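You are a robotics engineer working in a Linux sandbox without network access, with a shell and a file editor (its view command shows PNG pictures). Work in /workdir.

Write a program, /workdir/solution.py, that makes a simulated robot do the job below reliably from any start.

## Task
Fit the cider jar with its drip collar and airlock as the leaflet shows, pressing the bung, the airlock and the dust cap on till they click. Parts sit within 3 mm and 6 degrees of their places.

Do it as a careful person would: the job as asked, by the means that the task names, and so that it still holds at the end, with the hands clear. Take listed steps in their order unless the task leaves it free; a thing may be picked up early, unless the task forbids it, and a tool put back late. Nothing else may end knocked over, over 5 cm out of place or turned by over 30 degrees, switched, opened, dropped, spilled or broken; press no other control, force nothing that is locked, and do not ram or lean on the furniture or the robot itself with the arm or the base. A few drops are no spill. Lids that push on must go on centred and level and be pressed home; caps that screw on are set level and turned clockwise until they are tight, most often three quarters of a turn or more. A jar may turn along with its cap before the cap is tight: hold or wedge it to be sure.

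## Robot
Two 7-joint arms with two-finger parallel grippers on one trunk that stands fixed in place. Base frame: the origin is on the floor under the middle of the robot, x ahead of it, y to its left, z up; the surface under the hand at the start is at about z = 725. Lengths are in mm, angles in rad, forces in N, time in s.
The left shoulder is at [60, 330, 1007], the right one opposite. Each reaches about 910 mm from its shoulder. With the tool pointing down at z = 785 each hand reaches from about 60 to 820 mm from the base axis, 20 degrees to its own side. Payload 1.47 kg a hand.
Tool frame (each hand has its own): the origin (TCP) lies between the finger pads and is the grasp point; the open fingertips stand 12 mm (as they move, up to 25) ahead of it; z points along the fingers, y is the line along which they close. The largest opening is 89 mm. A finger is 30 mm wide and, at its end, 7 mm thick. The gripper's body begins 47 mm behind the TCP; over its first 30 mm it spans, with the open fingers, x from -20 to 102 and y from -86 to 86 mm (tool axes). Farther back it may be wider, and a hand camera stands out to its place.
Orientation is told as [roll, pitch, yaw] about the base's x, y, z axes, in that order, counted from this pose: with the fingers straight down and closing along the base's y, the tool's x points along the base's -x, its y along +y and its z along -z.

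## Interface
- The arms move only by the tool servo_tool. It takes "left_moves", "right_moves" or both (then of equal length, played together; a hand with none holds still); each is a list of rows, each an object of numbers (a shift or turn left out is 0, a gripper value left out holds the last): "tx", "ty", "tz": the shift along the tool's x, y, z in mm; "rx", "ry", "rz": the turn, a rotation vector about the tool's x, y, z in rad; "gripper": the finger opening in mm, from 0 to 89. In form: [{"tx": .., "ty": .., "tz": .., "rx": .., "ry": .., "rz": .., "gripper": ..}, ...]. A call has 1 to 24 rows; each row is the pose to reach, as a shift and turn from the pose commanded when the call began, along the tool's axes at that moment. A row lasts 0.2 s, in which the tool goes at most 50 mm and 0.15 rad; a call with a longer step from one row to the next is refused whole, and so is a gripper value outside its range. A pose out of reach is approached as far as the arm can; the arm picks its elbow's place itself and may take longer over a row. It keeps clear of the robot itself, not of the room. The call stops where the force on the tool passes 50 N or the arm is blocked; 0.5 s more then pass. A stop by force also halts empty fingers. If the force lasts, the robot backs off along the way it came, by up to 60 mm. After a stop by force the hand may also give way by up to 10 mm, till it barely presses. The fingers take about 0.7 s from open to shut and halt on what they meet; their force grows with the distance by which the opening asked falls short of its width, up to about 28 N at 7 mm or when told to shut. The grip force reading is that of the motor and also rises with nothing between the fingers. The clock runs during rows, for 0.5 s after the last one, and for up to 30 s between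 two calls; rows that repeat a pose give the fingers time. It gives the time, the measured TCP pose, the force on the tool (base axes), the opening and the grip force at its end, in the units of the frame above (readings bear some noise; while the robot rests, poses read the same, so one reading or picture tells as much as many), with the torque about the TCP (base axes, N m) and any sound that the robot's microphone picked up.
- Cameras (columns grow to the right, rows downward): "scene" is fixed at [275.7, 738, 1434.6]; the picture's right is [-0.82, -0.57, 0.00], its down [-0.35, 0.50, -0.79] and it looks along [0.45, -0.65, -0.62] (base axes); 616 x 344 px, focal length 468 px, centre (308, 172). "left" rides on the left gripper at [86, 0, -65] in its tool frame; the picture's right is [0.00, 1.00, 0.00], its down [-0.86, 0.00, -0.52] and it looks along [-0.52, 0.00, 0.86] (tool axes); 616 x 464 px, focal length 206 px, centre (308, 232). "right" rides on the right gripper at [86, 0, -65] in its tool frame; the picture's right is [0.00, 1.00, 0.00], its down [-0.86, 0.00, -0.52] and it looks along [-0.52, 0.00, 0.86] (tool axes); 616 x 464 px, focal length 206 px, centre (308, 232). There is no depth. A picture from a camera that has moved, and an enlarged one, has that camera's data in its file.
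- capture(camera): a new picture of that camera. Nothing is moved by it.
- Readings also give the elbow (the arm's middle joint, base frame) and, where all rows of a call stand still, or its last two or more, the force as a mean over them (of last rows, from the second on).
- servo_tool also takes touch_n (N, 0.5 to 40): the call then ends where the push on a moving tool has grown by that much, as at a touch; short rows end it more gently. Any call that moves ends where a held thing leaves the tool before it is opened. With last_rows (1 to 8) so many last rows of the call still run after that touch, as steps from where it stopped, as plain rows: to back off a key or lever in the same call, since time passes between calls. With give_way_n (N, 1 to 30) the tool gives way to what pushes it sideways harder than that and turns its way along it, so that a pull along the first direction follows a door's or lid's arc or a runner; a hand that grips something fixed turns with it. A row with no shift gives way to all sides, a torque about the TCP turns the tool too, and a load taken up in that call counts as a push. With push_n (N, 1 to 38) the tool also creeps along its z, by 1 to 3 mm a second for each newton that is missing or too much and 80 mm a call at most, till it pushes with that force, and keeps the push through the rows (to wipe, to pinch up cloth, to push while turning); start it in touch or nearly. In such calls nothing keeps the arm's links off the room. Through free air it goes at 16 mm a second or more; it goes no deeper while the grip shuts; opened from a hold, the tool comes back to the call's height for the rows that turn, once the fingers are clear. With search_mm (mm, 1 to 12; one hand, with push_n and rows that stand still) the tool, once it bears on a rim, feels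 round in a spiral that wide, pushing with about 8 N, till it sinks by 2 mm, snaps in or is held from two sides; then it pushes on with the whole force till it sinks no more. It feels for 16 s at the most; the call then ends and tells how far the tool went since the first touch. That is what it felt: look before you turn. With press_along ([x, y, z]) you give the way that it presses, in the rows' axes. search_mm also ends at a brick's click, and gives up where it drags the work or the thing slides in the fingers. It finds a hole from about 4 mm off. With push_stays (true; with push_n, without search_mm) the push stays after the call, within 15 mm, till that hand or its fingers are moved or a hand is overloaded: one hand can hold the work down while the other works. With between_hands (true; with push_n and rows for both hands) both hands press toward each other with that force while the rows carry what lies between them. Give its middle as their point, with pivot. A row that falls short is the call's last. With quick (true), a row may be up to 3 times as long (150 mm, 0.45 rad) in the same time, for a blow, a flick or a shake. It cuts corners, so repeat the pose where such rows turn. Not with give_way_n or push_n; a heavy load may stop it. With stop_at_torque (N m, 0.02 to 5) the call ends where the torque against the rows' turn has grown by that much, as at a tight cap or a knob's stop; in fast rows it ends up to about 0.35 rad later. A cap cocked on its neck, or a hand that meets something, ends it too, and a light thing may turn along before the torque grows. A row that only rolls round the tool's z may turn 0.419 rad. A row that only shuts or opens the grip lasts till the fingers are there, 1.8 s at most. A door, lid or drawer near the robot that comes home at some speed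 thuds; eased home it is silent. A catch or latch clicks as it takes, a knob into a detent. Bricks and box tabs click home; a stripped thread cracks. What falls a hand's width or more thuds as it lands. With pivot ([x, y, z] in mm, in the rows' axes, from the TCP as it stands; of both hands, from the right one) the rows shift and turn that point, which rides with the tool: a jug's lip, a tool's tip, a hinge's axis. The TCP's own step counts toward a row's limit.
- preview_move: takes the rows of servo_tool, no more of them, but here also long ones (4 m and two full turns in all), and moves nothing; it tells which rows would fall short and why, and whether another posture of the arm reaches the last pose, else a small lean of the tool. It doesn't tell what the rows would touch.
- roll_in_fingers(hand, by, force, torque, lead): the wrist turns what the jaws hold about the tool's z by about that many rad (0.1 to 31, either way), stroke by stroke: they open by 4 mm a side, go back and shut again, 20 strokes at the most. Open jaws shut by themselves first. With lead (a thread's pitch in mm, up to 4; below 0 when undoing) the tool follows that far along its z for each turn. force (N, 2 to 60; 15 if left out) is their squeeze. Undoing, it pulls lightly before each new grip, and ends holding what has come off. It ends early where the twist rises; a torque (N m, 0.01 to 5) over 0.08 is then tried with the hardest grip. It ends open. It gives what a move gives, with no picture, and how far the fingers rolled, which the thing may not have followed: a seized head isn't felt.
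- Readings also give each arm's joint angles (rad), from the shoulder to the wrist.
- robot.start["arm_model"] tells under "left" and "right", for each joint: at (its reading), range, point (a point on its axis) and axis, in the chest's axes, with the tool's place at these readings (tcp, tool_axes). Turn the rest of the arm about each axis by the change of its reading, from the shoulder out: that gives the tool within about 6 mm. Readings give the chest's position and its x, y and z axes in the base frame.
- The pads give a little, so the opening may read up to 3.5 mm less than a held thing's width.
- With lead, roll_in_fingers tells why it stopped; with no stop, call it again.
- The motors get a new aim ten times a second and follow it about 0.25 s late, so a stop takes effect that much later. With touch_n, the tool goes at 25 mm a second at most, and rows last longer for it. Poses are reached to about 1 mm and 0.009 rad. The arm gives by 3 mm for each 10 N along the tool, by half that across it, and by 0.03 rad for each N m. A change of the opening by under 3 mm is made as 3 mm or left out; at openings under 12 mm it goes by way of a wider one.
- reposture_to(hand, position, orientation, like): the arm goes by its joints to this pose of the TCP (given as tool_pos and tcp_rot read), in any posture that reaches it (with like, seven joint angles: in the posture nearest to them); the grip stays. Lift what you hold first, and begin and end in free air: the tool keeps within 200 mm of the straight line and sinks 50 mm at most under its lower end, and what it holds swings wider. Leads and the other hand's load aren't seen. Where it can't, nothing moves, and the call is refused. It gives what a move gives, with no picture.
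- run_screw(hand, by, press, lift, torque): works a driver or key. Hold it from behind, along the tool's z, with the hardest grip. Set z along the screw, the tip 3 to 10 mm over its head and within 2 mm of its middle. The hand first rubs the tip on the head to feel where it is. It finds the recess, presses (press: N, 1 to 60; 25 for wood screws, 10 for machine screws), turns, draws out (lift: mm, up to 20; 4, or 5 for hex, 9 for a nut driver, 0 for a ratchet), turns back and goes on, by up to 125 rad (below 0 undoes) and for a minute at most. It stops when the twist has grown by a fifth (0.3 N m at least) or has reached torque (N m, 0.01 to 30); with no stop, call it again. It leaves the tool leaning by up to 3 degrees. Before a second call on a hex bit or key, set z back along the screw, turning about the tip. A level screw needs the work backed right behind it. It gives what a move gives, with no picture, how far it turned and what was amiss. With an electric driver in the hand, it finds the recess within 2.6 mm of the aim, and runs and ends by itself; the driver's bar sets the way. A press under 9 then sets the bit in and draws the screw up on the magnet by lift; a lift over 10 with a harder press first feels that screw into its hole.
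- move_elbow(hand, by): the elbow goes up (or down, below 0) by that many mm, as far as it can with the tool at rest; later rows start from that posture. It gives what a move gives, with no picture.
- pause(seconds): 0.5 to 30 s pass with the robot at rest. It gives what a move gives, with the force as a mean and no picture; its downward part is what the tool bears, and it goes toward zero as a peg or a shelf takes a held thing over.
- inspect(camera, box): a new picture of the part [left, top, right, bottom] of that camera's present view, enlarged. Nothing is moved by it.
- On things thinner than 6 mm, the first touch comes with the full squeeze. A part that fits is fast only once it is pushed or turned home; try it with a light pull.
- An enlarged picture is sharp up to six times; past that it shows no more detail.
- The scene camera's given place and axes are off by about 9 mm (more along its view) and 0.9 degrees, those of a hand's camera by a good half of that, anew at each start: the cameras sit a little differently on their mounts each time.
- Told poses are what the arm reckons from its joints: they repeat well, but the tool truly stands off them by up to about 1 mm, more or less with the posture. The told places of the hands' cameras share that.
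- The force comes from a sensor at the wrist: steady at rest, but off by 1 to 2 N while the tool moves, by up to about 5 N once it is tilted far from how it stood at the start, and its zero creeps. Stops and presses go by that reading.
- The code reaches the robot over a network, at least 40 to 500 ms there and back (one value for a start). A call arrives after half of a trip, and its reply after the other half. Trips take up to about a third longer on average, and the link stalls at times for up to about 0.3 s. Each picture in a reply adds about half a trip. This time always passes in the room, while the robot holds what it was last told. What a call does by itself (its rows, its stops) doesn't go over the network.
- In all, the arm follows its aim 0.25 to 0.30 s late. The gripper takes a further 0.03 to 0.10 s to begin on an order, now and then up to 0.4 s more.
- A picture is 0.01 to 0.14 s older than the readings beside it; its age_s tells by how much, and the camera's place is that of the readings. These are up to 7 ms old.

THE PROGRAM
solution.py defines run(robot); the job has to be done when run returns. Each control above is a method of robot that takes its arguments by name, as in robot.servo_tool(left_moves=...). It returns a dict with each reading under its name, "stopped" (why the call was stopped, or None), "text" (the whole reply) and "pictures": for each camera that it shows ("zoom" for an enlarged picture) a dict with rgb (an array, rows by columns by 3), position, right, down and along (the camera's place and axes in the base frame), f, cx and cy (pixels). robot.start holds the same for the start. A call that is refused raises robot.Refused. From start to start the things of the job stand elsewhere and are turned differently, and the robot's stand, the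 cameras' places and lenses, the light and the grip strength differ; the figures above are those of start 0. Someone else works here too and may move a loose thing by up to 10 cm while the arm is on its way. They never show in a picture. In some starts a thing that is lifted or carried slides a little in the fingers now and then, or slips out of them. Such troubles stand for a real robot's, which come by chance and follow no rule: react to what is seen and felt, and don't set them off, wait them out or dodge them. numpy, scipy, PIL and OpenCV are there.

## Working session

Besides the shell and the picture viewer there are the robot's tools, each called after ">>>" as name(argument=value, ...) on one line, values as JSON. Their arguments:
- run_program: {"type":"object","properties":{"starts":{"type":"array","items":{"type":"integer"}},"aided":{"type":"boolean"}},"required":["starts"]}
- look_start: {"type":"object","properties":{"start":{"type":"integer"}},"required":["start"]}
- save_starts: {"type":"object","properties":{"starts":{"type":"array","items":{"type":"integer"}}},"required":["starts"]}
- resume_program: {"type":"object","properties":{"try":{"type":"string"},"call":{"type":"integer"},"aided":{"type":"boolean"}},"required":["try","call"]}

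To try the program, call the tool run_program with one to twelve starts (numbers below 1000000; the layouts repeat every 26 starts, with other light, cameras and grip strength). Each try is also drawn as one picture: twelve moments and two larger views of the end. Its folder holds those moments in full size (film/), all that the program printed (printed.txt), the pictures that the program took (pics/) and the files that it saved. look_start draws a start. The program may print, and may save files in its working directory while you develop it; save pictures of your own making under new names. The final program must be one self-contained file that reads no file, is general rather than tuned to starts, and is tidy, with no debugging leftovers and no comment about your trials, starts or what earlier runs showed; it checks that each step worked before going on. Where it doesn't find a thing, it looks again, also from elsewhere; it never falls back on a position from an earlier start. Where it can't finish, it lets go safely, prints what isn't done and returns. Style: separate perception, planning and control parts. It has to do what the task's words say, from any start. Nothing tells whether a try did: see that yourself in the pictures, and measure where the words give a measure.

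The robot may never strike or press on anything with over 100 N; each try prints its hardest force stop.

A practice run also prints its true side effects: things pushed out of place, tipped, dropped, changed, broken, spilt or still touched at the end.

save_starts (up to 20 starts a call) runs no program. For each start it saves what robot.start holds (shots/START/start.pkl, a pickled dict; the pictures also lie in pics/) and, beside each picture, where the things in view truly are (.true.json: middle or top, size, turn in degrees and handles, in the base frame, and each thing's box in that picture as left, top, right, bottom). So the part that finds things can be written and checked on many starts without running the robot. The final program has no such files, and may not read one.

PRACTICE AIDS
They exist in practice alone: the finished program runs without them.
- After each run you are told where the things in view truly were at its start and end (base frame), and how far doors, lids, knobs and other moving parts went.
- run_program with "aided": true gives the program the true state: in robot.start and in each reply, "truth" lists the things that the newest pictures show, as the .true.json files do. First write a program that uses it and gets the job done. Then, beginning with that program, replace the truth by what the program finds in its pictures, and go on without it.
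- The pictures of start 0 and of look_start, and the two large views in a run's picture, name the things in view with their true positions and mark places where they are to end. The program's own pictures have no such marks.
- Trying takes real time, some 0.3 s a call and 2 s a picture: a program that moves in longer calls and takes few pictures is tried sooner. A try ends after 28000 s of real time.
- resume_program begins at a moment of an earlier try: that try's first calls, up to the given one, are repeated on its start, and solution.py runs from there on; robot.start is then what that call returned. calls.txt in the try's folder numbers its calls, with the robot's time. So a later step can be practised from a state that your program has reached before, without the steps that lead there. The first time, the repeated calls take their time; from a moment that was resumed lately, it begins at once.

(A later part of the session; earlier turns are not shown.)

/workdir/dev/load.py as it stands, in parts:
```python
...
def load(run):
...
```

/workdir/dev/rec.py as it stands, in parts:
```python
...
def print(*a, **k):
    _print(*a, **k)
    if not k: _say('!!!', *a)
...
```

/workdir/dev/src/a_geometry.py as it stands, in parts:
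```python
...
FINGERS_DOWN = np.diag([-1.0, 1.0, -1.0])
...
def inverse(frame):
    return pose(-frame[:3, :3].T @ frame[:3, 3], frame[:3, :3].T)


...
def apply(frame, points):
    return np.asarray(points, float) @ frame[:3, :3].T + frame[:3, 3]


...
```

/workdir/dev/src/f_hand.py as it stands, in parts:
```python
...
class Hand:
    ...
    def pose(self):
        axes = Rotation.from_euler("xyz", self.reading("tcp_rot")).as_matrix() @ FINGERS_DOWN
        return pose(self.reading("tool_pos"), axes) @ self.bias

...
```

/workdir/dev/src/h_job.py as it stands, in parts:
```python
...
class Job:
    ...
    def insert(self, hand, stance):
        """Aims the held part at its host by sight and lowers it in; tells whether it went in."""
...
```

```bash
cd /workdir; grep -nE '^(11[0-9]|12[0-6]|24[6-9]|25[0-9]) ' runs/029_start11/trace.txt | cut -c1-200 | grep -v nudge; echo; grep -E '^(14[6-9]|15[0-9]|16[01]) ' runs/029_start4/trace.txt | cut -c1-200; sed -n 117,127p runs/029_start11/calls.txt | cut -c1-250; ls runs/029_start11/o1[12]*
```

```text
65:110 find_on_jar bung left t=158 real 253
66:111     recognise_on_jar bung [485.02 126.83 892.93] [-0.  0.  1.] sup 0.87 n 148 ev 62  ERR [ 0.02 -0.17  0.93] 0.3s
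67:111 find_on_table airlock t=158 real 255
68:116     recognise_part airlock [831.18 -35.56 744.28] [0.74 0.67 0.  ] sup 0.76 n 254 ev 80  ERR [0.18 0.44 1.28] 2.0s
69:116 fetch airlock t=167 real 266
70:117       grip right 51.0 -> 50.4 0.1
71:119 pick right  t=176 real 275
72:120     refit_resting airlock [831.57 -35.37 743.02] [0.74 0.67 0.  ] sup 0.86 n 268 ev 109  ERR [0.57 0.63 0.02] 0.2s
73:122     refit_resting airlock [831.61 -35.28 743.13] [0.75 0.67 0.  ] sup 0.81 n 223 ev 81  ERR [0.61 0.72 0.13] 0.1s
74:124       grip right 28.0 -> 36.8 24.5
75:125     <<  stopped in row 7 (right hand): the held thing left the tool;
76:125 !!! airlock: it left the fingers
77:125 back_off t=185 real 288
78:126 look_round t=186 real 290
108:248     recognise_on_jar airlock [496.   136.19 939.25] [ 0.15 -0.    0.99] sup 0.44 n 228 ev -2  ERR [-396.    203.19  195.25] 2.8s
109:248 find_on_table airlock t=372 real 548
110:250     recognise_part airlock [891.97 -65.76 744.54] [0.63 0.77 0.  ] sup 0.76 n 255 ev 78  ERR [-0.03  1.24  0.54] 2.2s
111:250 fetch airlock t=378 real 556
112:251       grip right 51.0 -> 50.4 0.0
113:253 pick right  t=386 real 563
114:254     refit_resting airlock [892.48 -66.44 743.5 ] [0.63 0.77 0.  ] sup 0.84 n 217 ev 84  ERR [ 0.48  0.56 -0.5 ] 0.2s
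115:256     refit_resting airlock [892.69 -65.93 743.63] [0.63 0.77 0.  ] sup 0.82 n 211 ev 78  ERR [ 0.69  1.07 -0.37] 0.1s
116:258       grip right 28.0 -> 36.8 23.3
117:259     <<  stopped in row 7 (right hand): the held thing left the tool;
118:259 !!! airlock: it left the fingers
119:259 back_off t=395 real 576

146     recognise_on_jar bung [574.19 117.1  892.89] [-0.01  0.    1.  ] sup 0.83 n 147 ev 55  ERR [ 0.19 -0.9   0.89] 0.3s
146 find_on_table airlock t=214 real 313
148     recognise_part airlock [835.03  50.93 743.37] [-0.68  0.73  0.  ] sup 0.83 n 300 ev 114  ERR [ 2.03 -1.07  0.37] 2.6s
148 fetch airlock t=216 real 318
149       grip left 51.0 -> 50.9 0.0
152 pick left  t=225 real 329
153     refit_resting airlock [833.47  51.31 743.86] [-0.68  0.73  0.  ] sup 0.82 n 252 ev 92  ERR [ 0.47 -0.69  0.86] 0.2s
155     refit_resting airlock [834.02  51.15 743.93] [-0.68  0.73  0.  ] sup 0.73 n 213 ev 60  ERR [ 1.02 -0.85  0.93] 0.1s
157       grip left 28.0 -> 36.9 22.1
159     fit_in_hand airlock [834.04  50.79 814.07] [-0.68  0.74  0.01] sup 0.81 n 210 ev 75 shift [-0.03 -0.14 -0.44] turn 0.5 ERR [ 0.04 -1.21  0.07] 0.1s
159 deliver left t=235 real 342
160     << thud, thud stopped (left hand): the held thing left the tool; the comma
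160 !!! airlock: it left the fingers
160 back_off t=238 real 345
161 look_round t=239 real 347
117 172.6 s servo_tool
118 174.0 s reposture_to
119 175.5 s reposture_to
120 175.6 s inspect
121 180.0 s servo_tool
122 180.1 s inspect
123 181.6 s servo_tool
124 182.7 s servo_tool
125 184.6 s servo_tool
126 186.3 s servo_tool
127 188.2 s reposture_to
runs/029_start11/o111_recognise_on_jar.jpg
runs/029_start11/o116_recognise_part.jpg
runs/029_start11/o120_refit_resting.jpg
runs/029_start11/o122_refit_resting.jpg
```

```bash
cd /workdir; for s in 6 8; do echo == $s; grep -E '!!!|<<|^ *[0-9]+ (fetch|pick|deliver|press|set_down|find_on|look_round)' runs/029_start$s/trace.txt | cut -c1-150 | head -50; done; for s in 0 1 2 3 5 7 9 10; do echo == $s;  grep -E '!!!' runs/029_start$s/trace.txt | cut -c1-150 | head -10; done
```

```text
== 6
 21 look_round t=26 real 29
 49 find_on_table drip collar t=61 real 77
 52 fetch drip collar t=67 real 85
 55 pick left  t=76 real 95
 62 deliver left t=85 real 107
 74     <<  stopped in row 18 (left hand): the force on the tool changed
 76 find_on_jar drip collar left t=105 real 141
 77 find_on_table bung t=105 real 142
 79 fetch bung t=107 real 147
 82 pick left  t=114 real 157
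 89 deliver left t=124 real 171
100     <<  stopped in row 11 (left hand): the force on the tool changed
110     << snap 
113 find_on_jar bung left t=154 real 222
114 find_on_table airlock t=154 real 224
118 fetch airlock t=159 real 233
122 pick right  t=168 real 241
129 deliver right t=177 real 256
152     << snap 
153     << pop 
154     << snap 
155 find_on_jar airlock right t=213 real 312
156 find_on_table float t=213 real 313
160 fetch float t=219 real 322
166 pick left  t=230 real 336
173 deliver left t=238 real 349
190 set_down left t=251 real 382
195     <<  stopped in row 10 (left hand): the force on the tool changed
197 look_round t=263 real 399
227 find_on_jar float t=300 real 461
231 fetch float t=309 real 474
233 pick left  t=316 real 481
234 !!! float: it is not where it was
234 look_round t=316 real 483
262 find_on_jar float t=349 real 536
266 fetch float t=358 real 550
268 pick left  t=365 real 561
269 !!! float: it is not where it was
269 look_round t=365 real 562
297 find_on_jar float t=398 real 615
301 fetch float t=407 real 629
303 pick left  t=414 real 635
304 !!! float: it is not where it was
304 look_round t=414 real 636
332 find_on_jar float t=449 real 688
336 fetch float t=459 real 701
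338 pick left  t=467 real 709
339 !!! float: it is not where it was
339 look_round t=467 real 711
367 find_on_jar float t=502 real 761
== 8
 19 look_round t=22 real 28
 47 find_on_table drip collar t=57 real 79
 50 fetch drip collar t=63 real 88
 52 pick left  t=70 real 97
 59 deliver left t=81 real 111
 70     <<  stopped in row 18 (left hand): the force on the tool changed
 72 find_on_jar drip collar left t=102 real 145
 73 find_on_table bung t=102 real 147
 75 fetch bung t=104 real 152
 77 pick left  t=109 real 159
 84 deliver left t=119 real 174
 95     <<  stopped in row 11 (left hand): the force on the tool changed
107     << snap 
110 find_on_jar bung left t=153 real 232
111 find_on_table airlock t=153 real 234
116 fetch airlock t=161 real 246
118 pick right  t=166 real 252
125 deliver right t=175 real 264
148     << snap 
149     << pop 
152 find_on_jar airlock right t=210 real 325
153 find_on_table float t=210 real 327
160 fetch float t=221 real 344
162 pick left  t=228 real 350
169 deliver left t=237 real 363
182 set_down left t=246 real 387
188     <<  stopped in row 9 (left hand): the force on the tool changed 
190 look_round t=260 real 411
221 find_on_jar float t=297 real 472
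225 fetch float t=306 real 486
227 pick left  t=313 real 494
228 !!! float: it is not where it was
228 look_round t=313 real 495
257 find_on_jar float t=349 real 558
261 fetch float t=359 real 572
263 pick left  t=364 real 578
264 !!! float: it is not where it was
264 look_round t=364 real 579
293 find_on_jar float t=402 real 632
297 fetch float t=410 real 643
299 pick left  t=417 real 650
300 !!! float: it is not where it was
300 look_round t=417 real 651
329 find_on_jar float t=455 real 708
333 fetch float t=466 real 722
335 pick left  t=472 real 730
336 !!! float: it is not where it was
336 look_round t=472 real 731
365 find_on_jar float t=511 real 788
369 fetch float t=519 real 805
== 0
255 !!! All parts are fitted.
== 1
281 !!! All parts are fitted.
== 2
248 !!! All parts are fitted.
== 3
 56 !!! drip collar: it is not where it was
283 !!! All parts are fitted.
== 5
161 !!! airlock: it is not where it was
203 !!! airlock: the fingers met something on the way to it
238 !!! airlock: no arm can take it where it lies
269 !!! airlock: no arm can take it where it lies
422 !!! All parts are fitted.
== 7
233 !!! All parts are fitted.
== 9
127 !!! airlock: it is not where it was
215 !!! float: it is not where it was
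326 !!! All parts are fitted.
== 10
241 !!! All parts are fitted.
```

```bash
cd /workdir; grep -E '^(1[5-9][0-9]) ' runs/029_start6/trace.txt | cut -c1-200 ; echo; grep -E '^(14[5-9]|1[5-8][0-9]) ' runs/029_start8/trace.txt | cut -c1-200
```

```text
150       nudge [-0.42 -0.34 -1.5 ] at [495.47 197.6  937.35] F [-1.15 -1.11 14.  ]
151       nudge [-0.23 -0.22 -1.5 ] at [495.27 197.4  937.05] F [-1.35 -1.55 16.18]
152     << snap 
152       nudge [-0.27 -0.31 -1.5 ] at [495.47 197.8  936.55] F [-0.72 -1.02 17.17]
153     << pop 
153       nudge [ 1.48  1.67 13.61] at [495.86 198.39 935.64] F [ 0.68  0.78 -0.05]
154     << snap 
154       grip right 51.0 -> 51.2 0.0
155 find_on_jar airlock right t=213 real 312
156     recognise_on_jar airlock [502.65 208.06 919.16] [0.   0.01 1.  ] sup 0.83 n 246 ev 94  ERR [ 0.65  0.06 -0.84] 0.4s
156 find_on_table float t=213 real 313
160     recognise_part float [613.83 -55.97 744.77] [0. 0. 1.] sup 0.89 n 152 ev 67  ERR [-0.17  0.03 -0.23] 2.6s
160 fetch float t=219 real 322
163       grip left 39.0 -> 38.4 0.1
166 pick left  t=230 real 336
167     refit_resting float [613.65 -54.61 745.07] [ 0. -0.  1.] sup 0.92 n 150 ev 70  ERR [-0.35  1.39  0.07] 0.1s
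169     refit_resting float [613.71 -54.29 744.09] [ 0. -0.  1.] sup 0.91 n 151 ev 70  ERR [-0.29  1.71 -0.91] 0.1s
171       grip left 16.0 -> 24.8 24.0
173     fit_in_hand float [613.1  -53.98 814.31] [0.01 0.01 1.  ] sup 0.93 n 113 ev 54 shift [-0.23  0.42  0.08] turn 0.5 ERR [-0.9   2.02 -0.69] 0.1s
173 deliver left t=238 real 349
177     fit_in_hand float [ 477.54  213.95 1006.05] [ 0. -0.  1.] sup 0.91 n 116 ev 53 shift [-0.04  0.02  0.  ] turn 0.1 ERR [-0.46  0.95  0.05] 0.1s
177 insert left  t=243 real 357
178     fit_upright airlock [501.33 209.12 919.25] [0. 0. 1.] sup 0.83 n 215 ev 83  ERR [-0.67  1.12 -0.75] 0.3s
180     fit_in_hand float [501.78 208.71 993.42] [ 0. -0.  1.] sup 0.92 n 114 ev 53 shift [-0.08 -0.01  0.08] turn 0.1 ERR [-0.22  0.71 -0.58] 0.1s
180     fit_upright airlock [501.65 209.1  919.07] [0. 0. 1.] sup 0.85 n 192 ev 76  ERR [-0.35  1.1  -0.93] 0.2s
183     fit_in_hand float [ 479.77  219.03 1007.12] [ 0.   -0.01  1.  ] sup 0.92 n 112 ev 52 shift [ 0.01 -0.01 -0.01] turn 0.1 ERR [-0.23  1.03  0.12] 0.1s
183 insert left  t=248 real 369
184     fit_upright airlock [501.52 209.19 919.02] [0. 0. 1.] sup 0.82 n 214 ev 80  ERR [-0.48  1.19 -0.98] 0.2s
186     fit_in_hand float [ 477.89  213.87 1007.01] [ 0.01 -0.    1.  ] sup 0.91 n 117 ev 54 shift [ 0.1   0.01 -0.11] turn 0.1 ERR [-1.11  0.87  0.01] 0.1s
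186 insert left  t=250 real 375
187     fit_upright airlock [501.61 209.08 919.01] [0. 0. 1.] sup 0.83 n 215 ev 82  ERR [-0.39  1.08 -0.99] 0.2s
189     fit_in_hand float [ 477.98  213.91 1007.02] [ 0.01 -0.    1.  ] sup 0.91 n 117 ev 53 shift [-0.01  0.   -0.01] turn 0.0 ERR [-1.02  0.91  0.02] 0.2s
189 insert left  t=251 real 380
190     fit_upright airlock [501.59 209.02 919.03] [0. 0. 1.] sup 0.84 n 215 ev 84  ERR [-0.41  1.02 -0.97] 0.3s
190 set_down left t=251 real 382
193     fit_in_hand float [539.31   0.65 789.64] [ 0. -0.  1.] sup 0.92 n 118 ev 56 shift [-0.    0.01  0.01] turn 0.1 ERR [-0.69  1.65 -0.36] 0.1s
195     <<  stopped in row 10 (left hand): the force on the tool changed
196       grip left 39.0 -> 39.2 0.1
197 look_round t=263 real 399

145       nudge [-0.13 -0.13 -1.5 ] at [588.8  131.69 938.66] F [-1.28 -1.16 13.1 ]
146       nudge [-0.26 -0.23 -1.5 ] at [588.5  131.69 938.66] F [-1.58 -1.47 14.34]
147       nudge [-0.32 -0.29 -1.5 ] at [588.4  131.59 938.46] F [-2.25 -2.06 16.43]
148     << snap 
148       nudge [-0.45 -0.41 -1.5 ] at [588.4  131.69 937.66] F [-0.47 -0.37 16.74]
149     << pop 
149       nudge [ 1.04  1.43 13.52] at [588.9  132.09 935.94] F [2.54 2.43 0.57]
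150       nudge [0.76 0.73 0.17] at [589.1  131.88 936.74] F [ 0.42  0.44 -0.64]
151       grip right 51.0 -> 50.7 0.0
152 find_on_jar airlock right t=210 real 325
153     recognise_on_jar airlock [598.95 141.4  917.77] [0. 0. 1.] sup 0.85 n 245 ev 97  ERR [-0.05  1.4  -0.23] 0.4s
153 find_on_table float t=210 real 327
160     recognise_part float [668.39 347.87 745.33] [0. 0. 1.] sup 0.88 n 151 ev 65  ERR [-0.61 -1.13  0.33] 1.9s
160 fetch float t=221 real 344
161       grip left 39.0 -> 39.2 0.0
162 pick left  t=228 real 350
163     refit_resting float [668.43 348.51 745.06] [-0.  0.  1.] sup 0.88 n 151 ev 64  ERR [-0.57 -0.49  0.06] 0.1s
165     refit_resting float [669.14 348.53 746.04] [-0.  0.  1.] sup 0.87 n 151 ev 64  ERR [ 0.14 -0.47  1.04] 0.1s
167       grip left 16.0 -> 24.9 27.3
169     fit_in_hand float [669.41 348.46 815.61] [0. 0. 1.] sup 0.91 n 129 ev 59 shift [-0.14 -0.02 -0.02] turn 0.1 ERR [-0.59 -0.54  0.61] 0.1s
169 deliver left t=237 real 363
172     fit_in_hand float [ 575.59  150.8  1007.99] [-0.02  0.01  1.  ] sup 0.93 n 124 ev 60 shift [ 0.11 -0.03 -1.17] turn 1.1 ERR [-0.41 -0.2   0.99] 0.2s
172 insert left  t=241 real 370
173     fit_upright airlock [598.92 140.14 918.69] [0. 0. 1.] sup 0.78 n 228 ev 75  ERR [-0.08  0.14  0.69] 0.2s
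175     fit_in_hand float [ 578.5   154.89 1007.1 ] [0. 0. 1.] sup 0.91 n 127 ev 58 shift [-0.02  0.01 -0.01] turn 0.0 ERR [-0.5  -0.11  1.1 ] 0.1s
175 insert left  t=243 real 375
176     fit_upright airlock [598.78 139.89 918.74] [0. 0. 1.] sup 0.77 n 230 ev 73  ERR [-0.22 -0.11  0.74] 0.2s
178     fit_in_hand float [ 578.44  154.68 1007.18] [0. 0. 1.] sup 0.92 n 127 ev 59 shift [-0.01  0.01 -0.  ] turn 0.0 ERR [-0.56 -0.32  1.18] 0.2s
178 insert left  t=244 real 380
179     fit_upright airlock [598.75 139.92 918.77] [0. 0. 1.] sup 0.77 n 230 ev 73  ERR [-0.25 -0.08  0.77] 0.2s
181     fit_in_hand float [ 578.45  154.69 1007.17] [0. 0. 1.] sup 0.92 n 127 ev 59 shift [-0.   -0.01  0.01] turn 0.0 ERR [-0.55 -0.31  1.17] 0.2s
181 insert left  t=246 real 386
182     fit_upright airlock [598.85 140.01 918.8 ] [0. 0. 1.] sup 0.78 n 231 ev 76  ERR [-0.15  0.01  0.8 ] 0.4s
182 set_down left t=246 real 387
186     fit_in_hand float [644.42 -89.74 790.84] [ 0. -0.  1.] sup 0.91 n 126 ev 58 shift [-0.06 -0.02  0.04] turn 0.0 ERR [-0.58 -0.74  0.84] 0.2s
188     <<  stopped in row 9 (left hand): the force on the tool changed 
189       grip left 39.0 -> 38.9 0.0
```

```bash
cd /workdir; for s in 1 4 5; do echo == $s; awk '/lower/{c++} c==2' runs/029_start$s/trace.txt | awk '/find_on_table/{exit} {print}' | cut -c1-170; done; python3 - <<'E'
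import pickle
L=pickle.load(open('/workdir/runs/029_start11/calls.pkl','rb'))
for i in (124,125,126): print(i,L[i][2]['text'][:900])
E
```

```text
== 1
 96 lower left  t=135 real 211
 97       nudge [0. 0. 0.] at [644.35 212.93 937.49] F [-0.21 -0.01 -0.23]
 98     <<  stopped in row 11 (left hand): the force on the tool changed
 99       nudge [ 0.   0.  -1.5] at [644.75 213.03 921.09] F [-0.1   0.07  2.11]
100       nudge [-0.02  0.01 -1.5 ] at [644.85 213.03 921.09] F [-1.21  0.35  5.3 ]
101       nudge [-0.24  0.07 -1.5 ] at [644.95 213.03 921.09] F [-2.18  0.6   6.83]
102       nudge [-0.44  0.12 -1.5 ] at [644.85 213.03 920.99] F [-1.27  0.5   8.69]
103       nudge [-0.25  0.1  -1.5 ] at [644.95 212.93 921.  ] F [-1.65  0.69 10.12]
104       nudge [-0.33  0.14 -1.5 ] at [644.85 213.02 921.  ] F [-1.61  0.19 12.29]
105       nudge [-0.32  0.04 -1.5 ] at [644.85 213.02 920.9 ] F [-2.04  0.14 13.79]
106       nudge [-0.41  0.03 -1.5 ] at [644.85 212.93 920.9 ] F [-1.78  0.79 16.03]
107       nudge [-0.36  0.16 -1.5 ] at [644.65 212.83 920.5 ] F [-1.81  0.93 16.87]
108       nudge [-0.36  0.19 -1.5 ] at [644.85 212.93 919.1 ] F [-0.58  0.09 16.97]
109       nudge [-0.12  0.02 -1.5 ] at [644.75 212.83 917.7 ] F [-0.51  0.04 16.97]
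110       nudge [-0.1   0.01 -1.5 ] at [644.85 212.93 916.4 ] F [-0.58  0.05 16.91]
111       nudge [-0.12  0.01 -1.5 ] at [645.15 212.93 914.7 ] F [-0.91  0.05 16.85]
112       nudge [-0.18  0.01 -1.5 ] at [644.95 212.73 914.41] F [-0.22  0.69 17.51]
113       nudge [-0.04  0.14 -1.5 ] at [644.95 212.93 914.01] F [-0.68  0.43 18.92]
114       nudge [-0.14  0.09 -1.5 ] at [644.85 212.93 914.01] F [-0.57  0.29 21.37]
115       nudge [-0.11  0.06 -1.5 ] at [644.85 212.93 914.01] F [-1.25  0.38 22.83]
116       nudge [-0.25  0.08 -1.5 ] at [644.85 212.93 914.01] F [-2.73  0.75 25.64]
117       nudge [-0.55  0.15 -1.5 ] at [644.85 213.03 914.01] F [-1.64 -0.21 26.54]
118       nudge [-0.33 -0.04 -1.5 ] at [644.75 212.93 914.01] F [-1.47  0.54 28.88]
119       nudge [-0.29  0.11 -1.5 ] at [644.75 212.93 914.01] F [-2.05  0.76 30.34]
120       nudge [-0.41  0.15 -1.5 ] at [644.65 213.03 914.02] F [-1.96  0.16 32.6 ]
121       nudge [-0.39  0.03 -1.5 ] at [644.65 213.03 914.02] F [-2.61  0.23 34.02]
122       nudge [-0.52  0.05 -1.5 ] at [644.65 212.93 914.02] F [-2.69  1.15 36.45]
123       nudge [-0.54  0.23 -1.5 ] at [644.55 213.03 914.02] F [-1.7   0.28 37.18]
124       nudge [-0.34  0.06 -1.5 ] at [644.55 212.93 914.02] F [-3.25  0.64 39.96]
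125       nudge [ 7.06 -2.19 31.83] at [644.45 212.83 914.19] F [0.3  0.26 2.3 ]
126       grip left 51.3 -> 51.5 0.0
127 find_on_jar bung left t=175 real 285
128     recognise_on_jar bung [644.79 213.06 893.48] [-0.01 -0.    1.  ] sup 0.80 n 150 ev 52  ERR [0.79 2.06 0.48] 0.3s
128 press bung t=175 real 286
129       grip left 70.0 -> 69.5 0.0
131     fit_freely bung [644.67 212.82 893.52] [-0.  0.  1.] sup 0.81 n 151 ev 55  ERR [0.67 1.82 0.52] 0.1s
132       grip left 14.0 -> 13.5 0.1
135       nudge [0. 0. 0.] at [644.18 212.8  941.7 ] F [-0.08  0.08  0.09]
136     <<  stopped in row 7 (left hand): the force on the tool changed 
137       nudge [ 0.   0.  -1.5] at [644.68 212.6  934.7 ] F [-0.35 -0.07  2.7 ]
138       nudge [-0.07 -0.01 -1.5 ] at [644.58 212.7  934.7 ] F [-0.02 -0.6   4.18]
139       nudge [-0.   -0.12 -1.5 ] at [644.88 212.5  934.6 ] F [-1.49  0.17  5.68]
140       nudge [-0.3   0.03 -1.5 ] at [644.68 212.5  934.6 ] F [-0.55  0.2   7.99]
141       nudge [-0.11  0.04 -1.5 ] at [644.58 212.5  934.6 ] F [-0.68  0.26  9.28]
142       nudge [-0.14  0.05 -1.5 ] at [644.68 212.4  934.5 ] F [-1.71  0.51 11.9 ]
143       nudge [-0.34  0.1  -1.5 ] at [644.68 212.4  934.5 ] F [-2.38  0.68 13.34]
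144       nudge [-0.48  0.14 -1.5 ] at [644.58 212.5  934.5 ] F [-2.27  0.16 15.63]
145       nudge [-0.45  0.03 -1.5 ] at [644.58 212.6  934.4 ] F [-2.66  0.16 16.98]
146       nudge [-0.53  0.03 -1.5 ] at [644.38 212.4  934.31] F [-2.76  0.86 19.2 ]
147     << snap 
147       nudge [-0.55  0.17 -1.5 ] at [644.18 212.6  933.5 ] F [-1.51  0.48 19.42]
148       nudge [ 2.87 -0.57 15.3 ] at [644.48 212.7  933.6 ] F [ 0.45 -0.05  1.03]
150       grip left 70.0 -> 70.0 0.0
150 find_on_jar bung left t=204 real 327
151     recognise_on_jar bung [645.02 213.   892.63] [-0.  0.  1.] sup 0.81 n 148 ev 53  ERR [1.02 1.   0.63] 0.3s
== 4
 93 lower left  t=141 real 195
 94       nudge [0. 0. 0.] at [574.56 116.4  941.51] F [-0.04  0.27  0.01]
 95     <<  stopped in row 11 (left hand): the force on the tool changed
 96       nudge [ 0.   0.  -1.5] at [574.66 116.6  924.61] F [ 0.2  -0.2   1.98]
 97       nudge [ 0.04 -0.04 -1.5 ] at [574.76 116.5  924.51] F [-0.77  0.26  5.36]
 98       nudge [-0.15  0.05 -1.5 ] at [575.06 116.4  924.52] F [-1.37  0.5   6.74]
 99       nudge [-0.27  0.1  -1.5 ] at [574.76 116.4  924.52] F [-0.08  0.15  8.75]
100       nudge [-0.02  0.03 -1.5 ] at [574.76 116.4  924.42] F [-0.45  0.35 10.06]
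101       nudge [-0.09  0.07 -1.5 ] at [574.96 116.2  924.42] F [-1.57  0.82 12.63]
102       nudge [-0.31  0.16 -1.5 ] at [575.06 116.2  924.42] F [-2.61  1.29 14.26]
103       nudge [-0.52  0.26 -1.5 ] at [575.05 116.3  924.32] F [-3.08  0.78 16.41]
104       nudge [-0.62  0.16 -1.5 ] at [575.05 116.2  924.22] F [-2.26  1.19 17.28]
105       nudge [-0.45  0.24 -1.5 ] at [575.05 116.4  924.13] F [-1.68  0.2  17.81]
106       nudge [-0.34  0.04 -1.5 ] at [575.15 116.2  922.53] F [-0.52  0.33 18.51]
107       nudge [-0.1   0.07 -1.5 ] at [575.35 116.3  921.03] F [-0.13  0.32 18.54]
108       nudge [-0.03  0.06 -1.5 ] at [575.05 116.3  919.33] F [-0.02  0.17 18.47]
109       nudge [-0.    0.03 -1.5 ] at [575.05 116.2  918.43] F [-0.01  0.12 18.26]
110       nudge [-0.    0.02 -1.5 ] at [575.05 116.2  917.93] F [-0.85  0.57 20.08]
111       nudge [-0.17  0.11 -1.5 ] at [575.05 116.   917.93] F [-1.76  0.94 21.85]
112       nudge [-0.35  0.19 -1.5 ] at [575.05 116.1  917.93] F [-2.1   0.41 24.28]
113       nudge [-0.42  0.08 -1.5 ] at [575.05 116.1  917.93] F [-2.81  0.7  25.79]
114       nudge [-0.56  0.14 -1.5 ] at [574.95 116.1  917.93] F [-2.52  1.57 28.2 ]
115       nudge [-0.5   0.31 -1.5 ] at [574.95 116.1  917.93] F [-1.91  0.5  29.22]
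116       nudge [-0.38  0.1  -1.5 ] at [574.85 116.11 917.93] F [-1.65  1.21 31.49]
117       nudge [-0.33  0.24 -1.5 ] at [574.85 116.11 917.93] F [-2.07  1.57 33.02]
118       nudge [-0.41  0.31 -1.5 ] at [574.75 116.11 917.94] F [-2.12  0.72 35.24]
119       nudge [-0.42  0.14 -1.5 ] at [574.75 116.11 917.94] F [-2.81  1.03 36.83]
120       nudge [-0.56  0.21 -1.5 ] at [574.65 116.2  917.94] F [-1.34  0.24 38.06]
121       nudge [ 7.08 -3.6  30.82] at [574.56 116.3  918.01] F [ 0.47 -0.37  2.14]
122       grip left 51.3 -> 51.7 0.0
123 find_on_jar bung left t=184 real 269
124     recognise_on_jar bung [574.06 116.65 893.65] [-0.01  0.    1.  ] sup 0.89 n 149 ev 66  ERR [ 1.06 -0.35  0.65] 0.2s
124 press bung t=184 real 270
125       grip left 70.0 -> 69.5 0.1
127     fit_freely bung [574.26 116.88 894.2 ] [-0.01  0.    1.  ] sup 0.84 n 148 ev 57  ERR [ 1.26 -0.12  1.2 ] 0.2s
128       grip left 14.0 -> 14.1 0.1
131       nudge [0. 0. 0.] at [574.01 117.24 941.41] F [ 0.38 -0.08  0.19]
132     <<  stopped in row 6 (left hand): the force on the tool changed 
133       nudge [ 0.   0.  -1.5] at [574.31 116.84 935.51] F [0.03 0.05 1.82]
134       nudge [ 0.01  0.01 -1.5 ] at [574.41 116.74 935.51] F [-1.    0.51  5.3 ]
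135       nudge [-0.2  0.1 -1.5] at [574.61 116.74 935.51] F [-1.72  0.88  6.9 ]
136       nudge [-0.34  0.18 -1.5 ] at [574.31 116.94 935.41] F [-0.52  0.32  8.79]
137       nudge [-0.1   0.06 -1.5 ] at [574.21 116.94 935.41] F [-0.53  0.33 10.08]
138       nudge [-0.11  0.07 -1.5 ] at [574.31 116.84 935.41] F [-1.61  0.74 12.92]
139       nudge [-0.32  0.15 -1.5 ] at [574.41 116.84 935.31] F [-2.26  1.08 14.52]
140       nudge [-0.45  0.22 -1.5 ] at [574.31 117.04 935.31] F [-2.73  0.74 17.02]
141       nudge [-0.55  0.15 -1.5 ] at [574.11 117.04 935.21] F [-1.77  0.89 18.01]
142     << snap 
142       nudge [-0.35  0.18 -1.5 ] at [573.71 116.94 934.41] F [-2.29  1.24 20.06]
143       nudge [ 1.92 -1.11 13.8 ] at [572.91 116.74 934.51] F [0.78 0.12 1.57]
145       grip left 70.0 -> 69.9 0.1
145 find_on_jar bung left t=214 real 312
146     recognise_on_jar bung [574.19 117.1  892.89] [-0.01  0.    1.  ] sup 0.83 n 147 ev 55  ERR [ 0.19 -0.9   0.89] 0.3s
== 5
 96 lower left  t=156 real 215
 97       nudge [0. 0. 0.] at [656.46 172.68 937.35] F [-0.07  0.05 -0.53]
 98     <<  stopped in row 10 (left hand): the force on the tool changed
 99       nudge [ 0.   0.  -1.5] at [656.56 172.58 921.25] F [0.06 0.34 1.89]
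100       nudge [ 0.01  0.07 -1.5 ] at [656.56 172.48 921.25] F [-0.93  0.66  5.22]
101       nudge [-0.19  0.13 -1.5 ] at [656.86 172.38 921.25] F [-1.42  0.8   6.56]
102       nudge [-0.28  0.16 -1.5 ] at [656.66 172.48 921.15] F [0.09 0.18 8.2 ]
103       nudge [ 0.02  0.04 -1.5 ] at [656.66 172.48 921.15] F [-0.3   0.33  9.57]
104       nudge [-0.06  0.07 -1.5 ] at [656.85 172.38 921.15] F [-1.56  0.67 12.09]
105       nudge [-0.31  0.13 -1.5 ] at [656.85 172.38 921.05] F [-2.52  0.97 13.57]
106       nudge [-0.5   0.19 -1.5 ] at [656.95 172.38 921.05] F [-2.87  0.43 15.73]
107       nudge [-0.57  0.09 -1.5 ] at [656.85 172.38 920.95] F [-1.63  0.56 16.62]
108       nudge [-0.33  0.11 -1.5 ] at [657.05 172.38 920.75] F [-1.88  0.68 17.64]
109       nudge [-0.38  0.14 -1.5 ] at [656.95 172.58 919.45] F [ 0.35 -0.1  17.96]
110       nudge [ 0.07 -0.02 -1.5 ] at [656.75 172.68 917.25] F [-0.1   0.1  17.21]
111       nudge [-0.02  0.02 -1.5 ] at [656.65 172.68 916.85] F [ 0.63 -0.21 17.6 ]
112       nudge [ 0.13 -0.04 -1.5 ] at [657.25 172.48 915.15] F [-0.46  0.09 17.82]
113       nudge [-0.09  0.02 -1.5 ] at [657.25 172.58 915.15] F [-0.64  0.2  19.38]
114       nudge [-0.13  0.04 -1.5 ] at [657.25 172.58 915.15] F [-1.9   0.65 21.98]
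115       nudge [-0.38  0.13 -1.5 ] at [657.25 172.59 915.05] F [-2.68  0.95 23.52]
116       nudge [-0.54  0.19 -1.5 ] at [657.15 172.59 915.05] F [-0.92  0.49 25.25]
117       nudge [-0.18  0.1  -1.5 ] at [657.15 172.69 915.05] F [-1.36  0.63 26.59]
118       nudge [-0.27  0.13 -1.5 ] at [657.24 172.69 915.05] F [-2.68  1.1  29.18]
119       nudge [-0.54  0.22 -1.5 ] at [657.24 172.69 915.05] F [-3.49  1.38 30.75]
120       nudge [-0.7   0.28 -1.5 ] at [657.14 172.69 915.05] F [-1.16  0.66 32.49]
121       nudge [-0.23  0.13 -1.5 ] at [657.14 172.69 915.05] F [-1.8   0.84 33.88]
122       nudge [-0.36  0.17 -1.5 ] at [657.04 172.69 915.05] F [-2.03  0.21 36.16]
123       nudge [-0.41  0.04 -1.5 ] at [657.04 172.69 915.05] F [-0.65  0.38 36.98]
124       nudge [-0.13  0.08 -1.5 ] at [656.94 172.69 915.05] F [-2.09  0.76 39.57]
125       nudge [ 6.85 -2.49 32.7 ] at [657.16 172.38 915.25] F [0.04 0.35 3.34]
126       nudge [0.01 0.1  1.  ] at [657.16 172.38 915.25] F [-0.01  0.28  0.6 ]
127       grip left 51.3 -> 51.7 0.0
128 find_on_jar bung left t=203 real 287
129     recognise_on_jar bung [657.41 172.17 893.97] [-0.01  0.    1.  ] sup 0.83 n 145 ev 56  ERR [-0.59 -1.83  0.97] 0.6s
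129 press bung t=203 real 289
130       grip left 70.0 -> 69.5 0.0
132     fit_freely bung [657.41 172.24 893.89] [-0.01  0.    1.  ] sup 0.83 n 145 ev 55  ERR [-0.59 -1.76  0.89] 0.3s
133       grip left 14.0 -> 14.1 0.1
136       nudge [0. 0. 0.] at [657.61 172.72 941.69] F [0.08 0.15 0.04]
137     <<  stopped in row 7 (left hand): the force on the tool changed 
138       nudge [ 0.   0.  -1.5] at [657.81 172.72 935.39] F [-0.14 -0.07  2.16]
139       nudge [-0.03 -0.01 -1.5 ] at [657.81 172.62 935.29] F [-1.03  0.18  5.27]
140       nudge [-0.21  0.04 -1.5 ] at [657.91 172.62 935.29] F [-1.63  0.43  6.74]
141       nudge [-0.33  0.09 -1.5 ] at [657.71 172.52 935.29] F [-1.43  0.87  8.82]
142       nudge [-0.29  0.17 -1.5 ] at [657.51 172.52 935.29] F [-0.94  0.2   9.6 ]
143       nudge [-0.19  0.04 -1.5 ] at [657.51 172.52 935.19] F [-1.73  0.37 12.03]
144       nudge [-0.35  0.07 -1.5 ] at [657.61 172.52 935.19] F [-2.31  0.53 13.42]
145       nudge [-0.46  0.11 -1.5 ] at [657.41 172.52 935.09] F [-1.93  0.9  15.45]
146       nudge [-0.39  0.18 -1.5 ] at [657.31 172.42 935.09] F [-2.18  1.02 16.71]
147       nudge [-0.44  0.2  -1.5 ] at [657.21 172.42 935.19] F [-2.2  0.5 18.9]
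148     << snap 
148       nudge [-0.44  0.1  -1.5 ] at [656.81 172.42 934.19] F [-2.48  0.49 19.54]
149       nudge [ 2.2  -1.39 15.2 ] at [656.31 172.32 934.29] F [0.57 0.43 1.65]
151       grip left 70.0 -> 70.0 0.1
151 find_on_jar bung left t=235 real 327
152     recognise_on_jar bung [656.97 172.25 892.88] [-0.01  0.    1.  ] sup 0.79 n 148 ev 50  ERR [-0.03 -1.75  0.88] 0.5s
124 time_s: 182.7
left_tool_pos: [300.9, 339.3, 1110.5]
left_tcp_rot: [0.0, 0.201, 3.14]
left_contact_force: [0.0, -0.2, 0.1]
left_mean force: [-0.02, -0.07, 0.09]
left_wrist_torque: [0.04, -0.02, 0.01]
left_gripper_width: 51.2
left_grip_force: 0.1
left_joint angles: [-0.035, -0.97, -0.007, 2.41, 0.003, 1.501, -0.04]
left_elbow: [-152.0, 323.1, 1215.9]
right_tool_pos: [826.2, -35.5, 759.3]
right_tcp_rot: [0.227, 0.512, -2.295]
right_contact_force: [-0.6, 0.3, -0.1]
right_mean force: [-0.34, 0.07, 0.13]
right_wrist_torque: [-0.05, -0.08, -0.05]
right_gripper_width: 36.8
right_grip_force: 24.5
right_joint angles: [0.37, 1.262, -0.012, 0.869, 0.07, 0.454, -0.471]
right_elbow: [335.0, -224.1, 1045.8]
right joints allow a turn about the tool's z of: [3.84, -2.967]
chest position: [-0.2, -0.1, 1006.9]
chest axes: [[1.0, 0.0, 0.0], [0.0, 1.0, 0.0], [0.0, 0.0, 1.0]]
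125 time_s: 184.6
left_tool_pos: [300.8, 339.3, 1110.5]
left_tcp_rot: [0.0, 0.201, 3.14]
left_contact_force: [-0.2, 0.1, 0.1]
left_mean force: [0.0, -0.04, 0.12]
left_wrist_torque: [-0.01, -0.05, 0.02]
left_gripper_width: 51.2
left_grip_force: 0.1
left_joint angles: [-0.035, -0.97, -0.007, 2.41, 0.003, 1.501, -0.04]
left_elbow: [-152.0, 323.1, 1215.9]
right_tool_pos: [817.1, -25.8, 828.0]
right_tcp_rot: [0.227, 0.513, -2.293]
right_contact_force: [-0.5, 0.5, 0.3]
right_mean force: [-0.43, 0.3, 0.16]
right_wrist_torque: [-0.07, -0.04, -0.06]
right_gripper_width: 27.6
right_grip_force: 0.0
right_joint angles: [0.393, 1.091, -0.023, 0.986, 0.061, 0.508, -0.445]
right_elbow: [323.0, -222.0, 1095.9]
right joints allow a turn about the tool's z of: [3.84, -2.967]
chest position: [-0.2, -0.1, 1006.9]
chest axes: [[1.0, 0.0, 0.0], [0.0, 1.0, 0.0], [0.0, 0.0, 1.0]]
stopped in row 7 (right hand): the 
126 time_s: 186.3
left_tool_pos: [300.8, 339.3, 1110.5]
left_tcp_rot: [0.0, 0.201, 3.14]
left_contact_force: [-0.2, -0.2, 0.3]
left_mean force: [-0.02, -0.09, 0.11]
left_wrist_torque: [0.04, -0.03, 0.02]
left_gripper_width: 51.2
left_grip_force: 0.1
left_joint angles: [-0.035, -0.97, -0.007, 2.41, 0.003, 1.501, -0.04]
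left_elbow: [-152.0, 323.1, 1215.9]
right_tool_pos: [812.1, -19.8, 867.3]
right_tcp_rot: [0.227, 0.513, -2.295]
right_contact_force: [-0.6, -0.3, -0.2]
right_mean force: [-0.48, -0.2, -0.09]
right_wrist_torque: [0.04, -0.08, -0.01]
right_gripper_width: 27.6
right_grip_force: 0.1
right_joint angles: [0.405, 1.016, -0.028, 1.007, 0.054, 0.562, -0.428]
right_elbow: [314.8, -222.2, 1117.0]
right joints allow a turn about the tool's z of: [3.84, -2.967]
chest position: [-0.2, -0.1, 1006.9]
chest axes: [[1.0, 0.0, 0.0], [0.0, 1.0, 0.0], [0.0, 0.0, 1.0]]
```

```bash
cd /workdir; grep -n -B14 'left the fingers' runs/029_start11/trace.txt | tail -22 | cut -c1-190; ls runs/029_start11 | grep -v '^o'; ls runs/029_start11/film; cat runs/029_start11/printed.txt | head -20; python3 - <<'E'
import pickle,numpy as np
L=pickle.load(open('/workdir/runs/029_start11/calls.pkl','rb'))
for i in list(range(122,129))+list(range(256,262))+list(range(555,566)):
    n,k,r=L[i]
    t=[t for t in r.get('truth',[]) if t['name']=='airlock']
    print(i,n,r.get('time_s'),r.get('right_tool_pos'),r.get('right_gripper_width'),r.get('heard'),t and (t[0]['centre'],t[0].get('yaw')), (r.get('stopped') or '')[:200])
E
```

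```text
113-253 pick right  t=386 real 563
114-254     refit_resting airlock [892.48 -66.44 743.5 ] [0.63 0.77 0.  ] sup 0.84 n 217 ev 84  ERR [ 0.48  0.56 -0.5 ] 0.2s
115-256     refit_resting airlock [892.69 -65.93 743.63] [0.63 0.77 0.  ] sup 0.82 n 211 ev 78  ERR [ 0.69  1.07 -0.37] 0.1s
116-258       grip right 28.0 -> 36.8 23.3
117-259     <<  stopped in row 7 (right hand): the held thing left the tool;
118:259 !!! airlock: it left the fingers
--
237-674       grip right 70.0 -> 70.0 0.2
238-688     recognise_jar cider jar [484.11 127.13 807.5 ] [0. 0. 1.] sup 0.79 n 544 ev 187  ERR [-0.89  0.13  0.5 ] 4.7s
239-688 find_on_jar airlock t=1074 real 1871
240-691       grip right 70.0 -> 70.0 0.0
241-694     recognise_on_jar airlock [495.2  132.32 936.25] [0.24 0.31 0.92] sup 0.46 n 220 ev 3  ERR [  1.2  298.32 192.25] 2.9s
242-694 find_on_table airlock t=1088 real 1899
243-697     recognise_part airlock [ 494.95 -165.65  741.65] [0.92 0.39 0.  ] sup 0.69 n 219 ev 52  ERR [ 0.95  0.35 -2.35] 2.5s
244-697 fetch airlock t=1094 real 1915
245-698       grip right 51.0 -> 51.2 0.0
246-700 pick right  t=1103 real 1929
247-701     refit_resting airlock [ 494.93 -165.41  742.92] [ 0.92  0.39 -0.  ] sup 0.82 n 274 ev 102  ERR [ 0.93  0.59 -1.08] 0.3s
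248-703     refit_resting airlock [ 495.21 -165.43  743.1 ] [ 0.92  0.39 -0.  ] sup 0.81 n 245 ev 89  ERR [ 1.21  0.57 -0.9 ] 0.2s
249-705       grip right 28.0 -> 36.8 27.6
250-706     <<  stopped in row 7 (right hand): the held thing left the tool;
251:706 !!! airlock: it left the fingers
calls.pkl
calls.txt
film
film.png
pics
printed.txt
solution.py
trace.txt
views.pkl
00_0s.png
01_43s.png
02_79s.png
03_127s.png
04_180s.png
05_282s.png
06_390s.png
07_569s.png
08_666s.png
09_824s.png
10_965s.png
11_1178s.png
airlock: it left the fingers
airlock: it is not where it was
airlock: it is not where it was
airlock: it left the fingers
airlock: it is not where it was
airlock: it is not where it was
airlock: it is not where it was
airlock: it is not where it was
airlock: it is not where it was
airlock: it is not where it was
airlock: it is not where it was
airlock: it is not where it was
airlock: it left the fingers
Not fitted: airlock, float, dust cap.
122 inspect None None None None ([831.0, -36.0, 743.0], -138.0) 
123 servo_tool 181.6 [827.0, -35.2, 759.0] 50.4 None ([831.0, -36.0, 743.0], -138.0) 
124 servo_tool 182.7 [826.2, -35.5, 759.3] 36.8 None ([831.0, -35.0, 745.0], -53.0) 
125 servo_tool 184.6 [817.1, -25.8, 828.0] 27.6 None ([855.0, -38.0, 744.0], -37.0) stopped in row 7 (right hand): the held thing left the tool; the commanded pose is now the measured one
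126 servo_tool 186.3 [812.1, -19.8, 867.3] 27.6 None ([892.0, -67.0, 744.0], 141.0) 
127 reposture_to 188.2 [715.0, -166.4, 1060.7] 27.6 None ([892.0, -67.0, 744.0], 141.0) 
128 reposture_to 189.8 [513.7, -283.0, 1147.5] 27.6 None ([892.0, -67.0, 744.0], 141.0) 
256 inspect None None None None ([892.0, -67.0, 744.0], 141.0) 
257 servo_tool 392.0 [880.4, -68.1, 763.9] 50.4 None ([892.0, -67.0, 744.0], 141.0) 
258 servo_tool 393.1 [880.3, -68.1, 763.9] 36.8 None ([892.0, -67.0, 743.0], 141.0) 
259 servo_tool 395.0 [859.8, -51.5, 829.2] 27.6 None ([829.0, -142.0, 748.0], 159.0) stopped in row 7 (right hand): the held thing left the tool; the commanded pose is now the measured one
260 servo_tool 396.7 [847.9, -42.0, 865.9] 27.6 None ([846.0, -148.0, 744.0], -40.0) 
261 reposture_to 398.4 [743.2, -138.1, 1051.6] 27.6 None ([846.0, -148.0, 744.0], -40.0) 
555 reposture_to 866.1 [825.3, -118.0, 895.5] 50.8 None ([846.0, -148.0, 744.0], -40.0) 
556 reposture_to 868.5 [853.0, -164.2, 828.5] 50.8 None ([846.0, -148.0, 744.0], -40.0) 
557 inspect None None None None ([846.0, -148.0, 744.0], -40.0) 
558 servo_tool 873.5 [843.8, -157.8, 761.6] 50.8 None ([846.0, -148.0, 744.0], -40.0) 
559 inspect None None None None ([846.0, -148.0, 744.0], -40.0) 
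560 servo_tool 875.2 [842.1, -157.4, 760.5] 50.8 None ([846.0, -148.0, 744.0], -40.0) 
561 servo_tool 876.3 [842.9, -157.3, 760.6] 36.8 None ([846.0, -148.0, 744.0], -43.0) 
562 servo_tool 878.4 [852.7, -165.8, 829.6] 36.8 None ([856.0, -157.0, 813.0], -43.0) 
563 inspect None None None None ([856.0, -157.0, 813.0], -43.0) 
564 reposture_to 880.2 [851.2, -164.6, 866.6] 36.8 None ([854.0, -155.0, 850.0], -41.0) 
565 reposture_to 882.0 [785.2, -159.6, 863.9] 36.8 None ([789.0, -156.0, 845.0], 52.0) 
```

```bash
cd /workdir; cat dev/mont.py; python3 - <<'E'
import sys;sys.path.insert(0,'dev')
from mont import mont
import cv2,glob
fs=['runs/029_start11/o122_refit_resting.jpg','runs/029_start11/o256_refit_resting.jpg','runs/029_start11/o559_refit_resting.jpg','runs/029_start11/o703_refit_resting.jpg']
import numpy as np
ims=[cv2.resize(cv2.imread(f),(500,377)) for f in fs]
cv2.imwrite('dev/a.png',np.vstack([np.hstack(ims[:2]),np.hstack(ims[2:])]))
E
cat > dev/t16.py <<'E'
import sys;sys.path.insert(0,'/workdir/dev')
from lib import *
for d in sys.argv[1:]:
    L=pickle.load(open(d+'/calls.pkl','rb'))
    for i,(n,k,r) in enumerate(L):
        if n=='servo_tool':
            for side in('left','right'):
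                m=k.get(side+'_moves')
                if m and m[0].get('gripper')==28.0 and r[side+'_gripper_width']>33:
                    ax=Rotation.from_euler('xyz',r[side+'_tcp_rot']).as_matrix()@FINGERS_DOWN;T=pose(r[side+'_tool_pos'],ax)
                    t=[t for t in r['truth'] if t['name']=='airlock'][0]
                    print(d[-8:],i,side,'centre in tool',apply(inverse(T),t['centre']),'up in tool',ax[2],'gf',r[side+'_grip_force'],'|',L[i+1][2]['stopped'] and 'SLIP',L[i+3][2].get('stopped') and 'SLIP2')
E
python3 dev/t16.py runs/029_start*
```

```text
import sys,pickle,cv2,numpy as np
def mont(ims,cols,out,scale=1.0):
    H=max(i.shape[0] for i in ims);W=max(i.shape[1] for i in ims)
    ims=[cv2.copyMakeBorder(i,0,H-i.shape[0],0,W-i.shape[1],0) for i in ims]
    while len(ims)%cols: ims.append(ims[0]*0)
    a=np.vstack([np.hstack(ims[i:i+cols]) for i in range(0,len(ims),cols)])
    if scale!=1: a=cv2.resize(a,None,fx=scale,fy=scale,interpolation=cv2.INTER_AREA)
    cv2.imwrite(out,a)
if __name__=='__main__':
    D=pickle.load(open(sys.argv[1],'rb'))['pics']
    if len(sys.argv)<3:
        for i,p in enumerate(D): print(i,p['cam'],p['tag'],p['f'])
    else:
        idx=eval(sys.argv[2]); ims=[]
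        for i in idx:
            im=np.ascontiguousarray(D[i]['rgb'][:,:,::-1]).copy(); cv2.putText(im,f"{i} {D[i]['tag']}",(5,20),0,0.6,(0,255,255),2); ims.append(im)
        mont(ims,int(sys.argv[3]),'dev/a.png',float(sys.argv[4]) if len(sys.argv)>4 else 1)
9_start0 130 right centre in tool [-30.87   0.72  12.36] up in tool [ 0.24  0.39 -0.89] gf 27.9 | None None
9_start1 160 left centre in tool [-6.69  1.18 21.81] up in tool [ 0.46 -0.38 -0.8 ] gf 22.4 | None None
_start10 126 left centre in tool [-15.34   0.8   17.67] up in tool [-0.    0.38 -0.92] gf 22.6 | None None
_start11 124 right centre in tool [-3.91 -0.02 14.58] up in tool [ 0.49  0.2  -0.85] gf 24.5 | SLIP None
_start11 258 right centre in tool [-10.14  -0.28  21.73] up in tool [ 0.66  0.38 -0.65] gf 23.3 | SLIP None
_start11 561 right centre in tool [-5.55 -0.31 18.46] up in tool [ 0.69 -0.19 -0.69] gf 23.0 | None None
_start11 705 right centre in tool [-16.46  -0.19  12.66] up in tool [-0.    0.01 -1.  ] gf 27.6 | SLIP None
9_start2 128 left centre in tool [-16.08  -0.03  11.89] up in tool [ 0.01 -0.   -1.  ] gf 27.7 | None None
9_start3 163 left centre in tool [-17.77  -0.31  25.36] up in tool [-0.24 -0.38 -0.89] gf 27.8 | None None
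9_start4 157 left centre in tool [-14.75   0.17  25.07] up in tool [-0.5   0.   -0.86] gf 22.1 | None SLIP2
9_start5 308 left centre in tool [-9.44 -0.28 33.26] up in tool [-0.46  0.38 -0.8 ] gf 22.2 | None None
9_start6 127 right centre in tool [-14.84  -0.08  12.07] up in tool [ 0.   -0.01 -1.  ] gf 27.6 | None None
9_start7 119 left centre in tool [-14.3   -0.16  13.3 ] up in tool [ 0.  0. -1.] gf 27.8 | None None
9_start8 123 right centre in tool [-16.26  -0.54  15.7 ] up in tool [ 0.   -0.19 -0.98] gf 22.7 | None None
9_start9 176 left centre in tool [-16.34  -0.2   20.94] up in tool [-0.25 -0.   -0.97] gf 22.5 | None None
```

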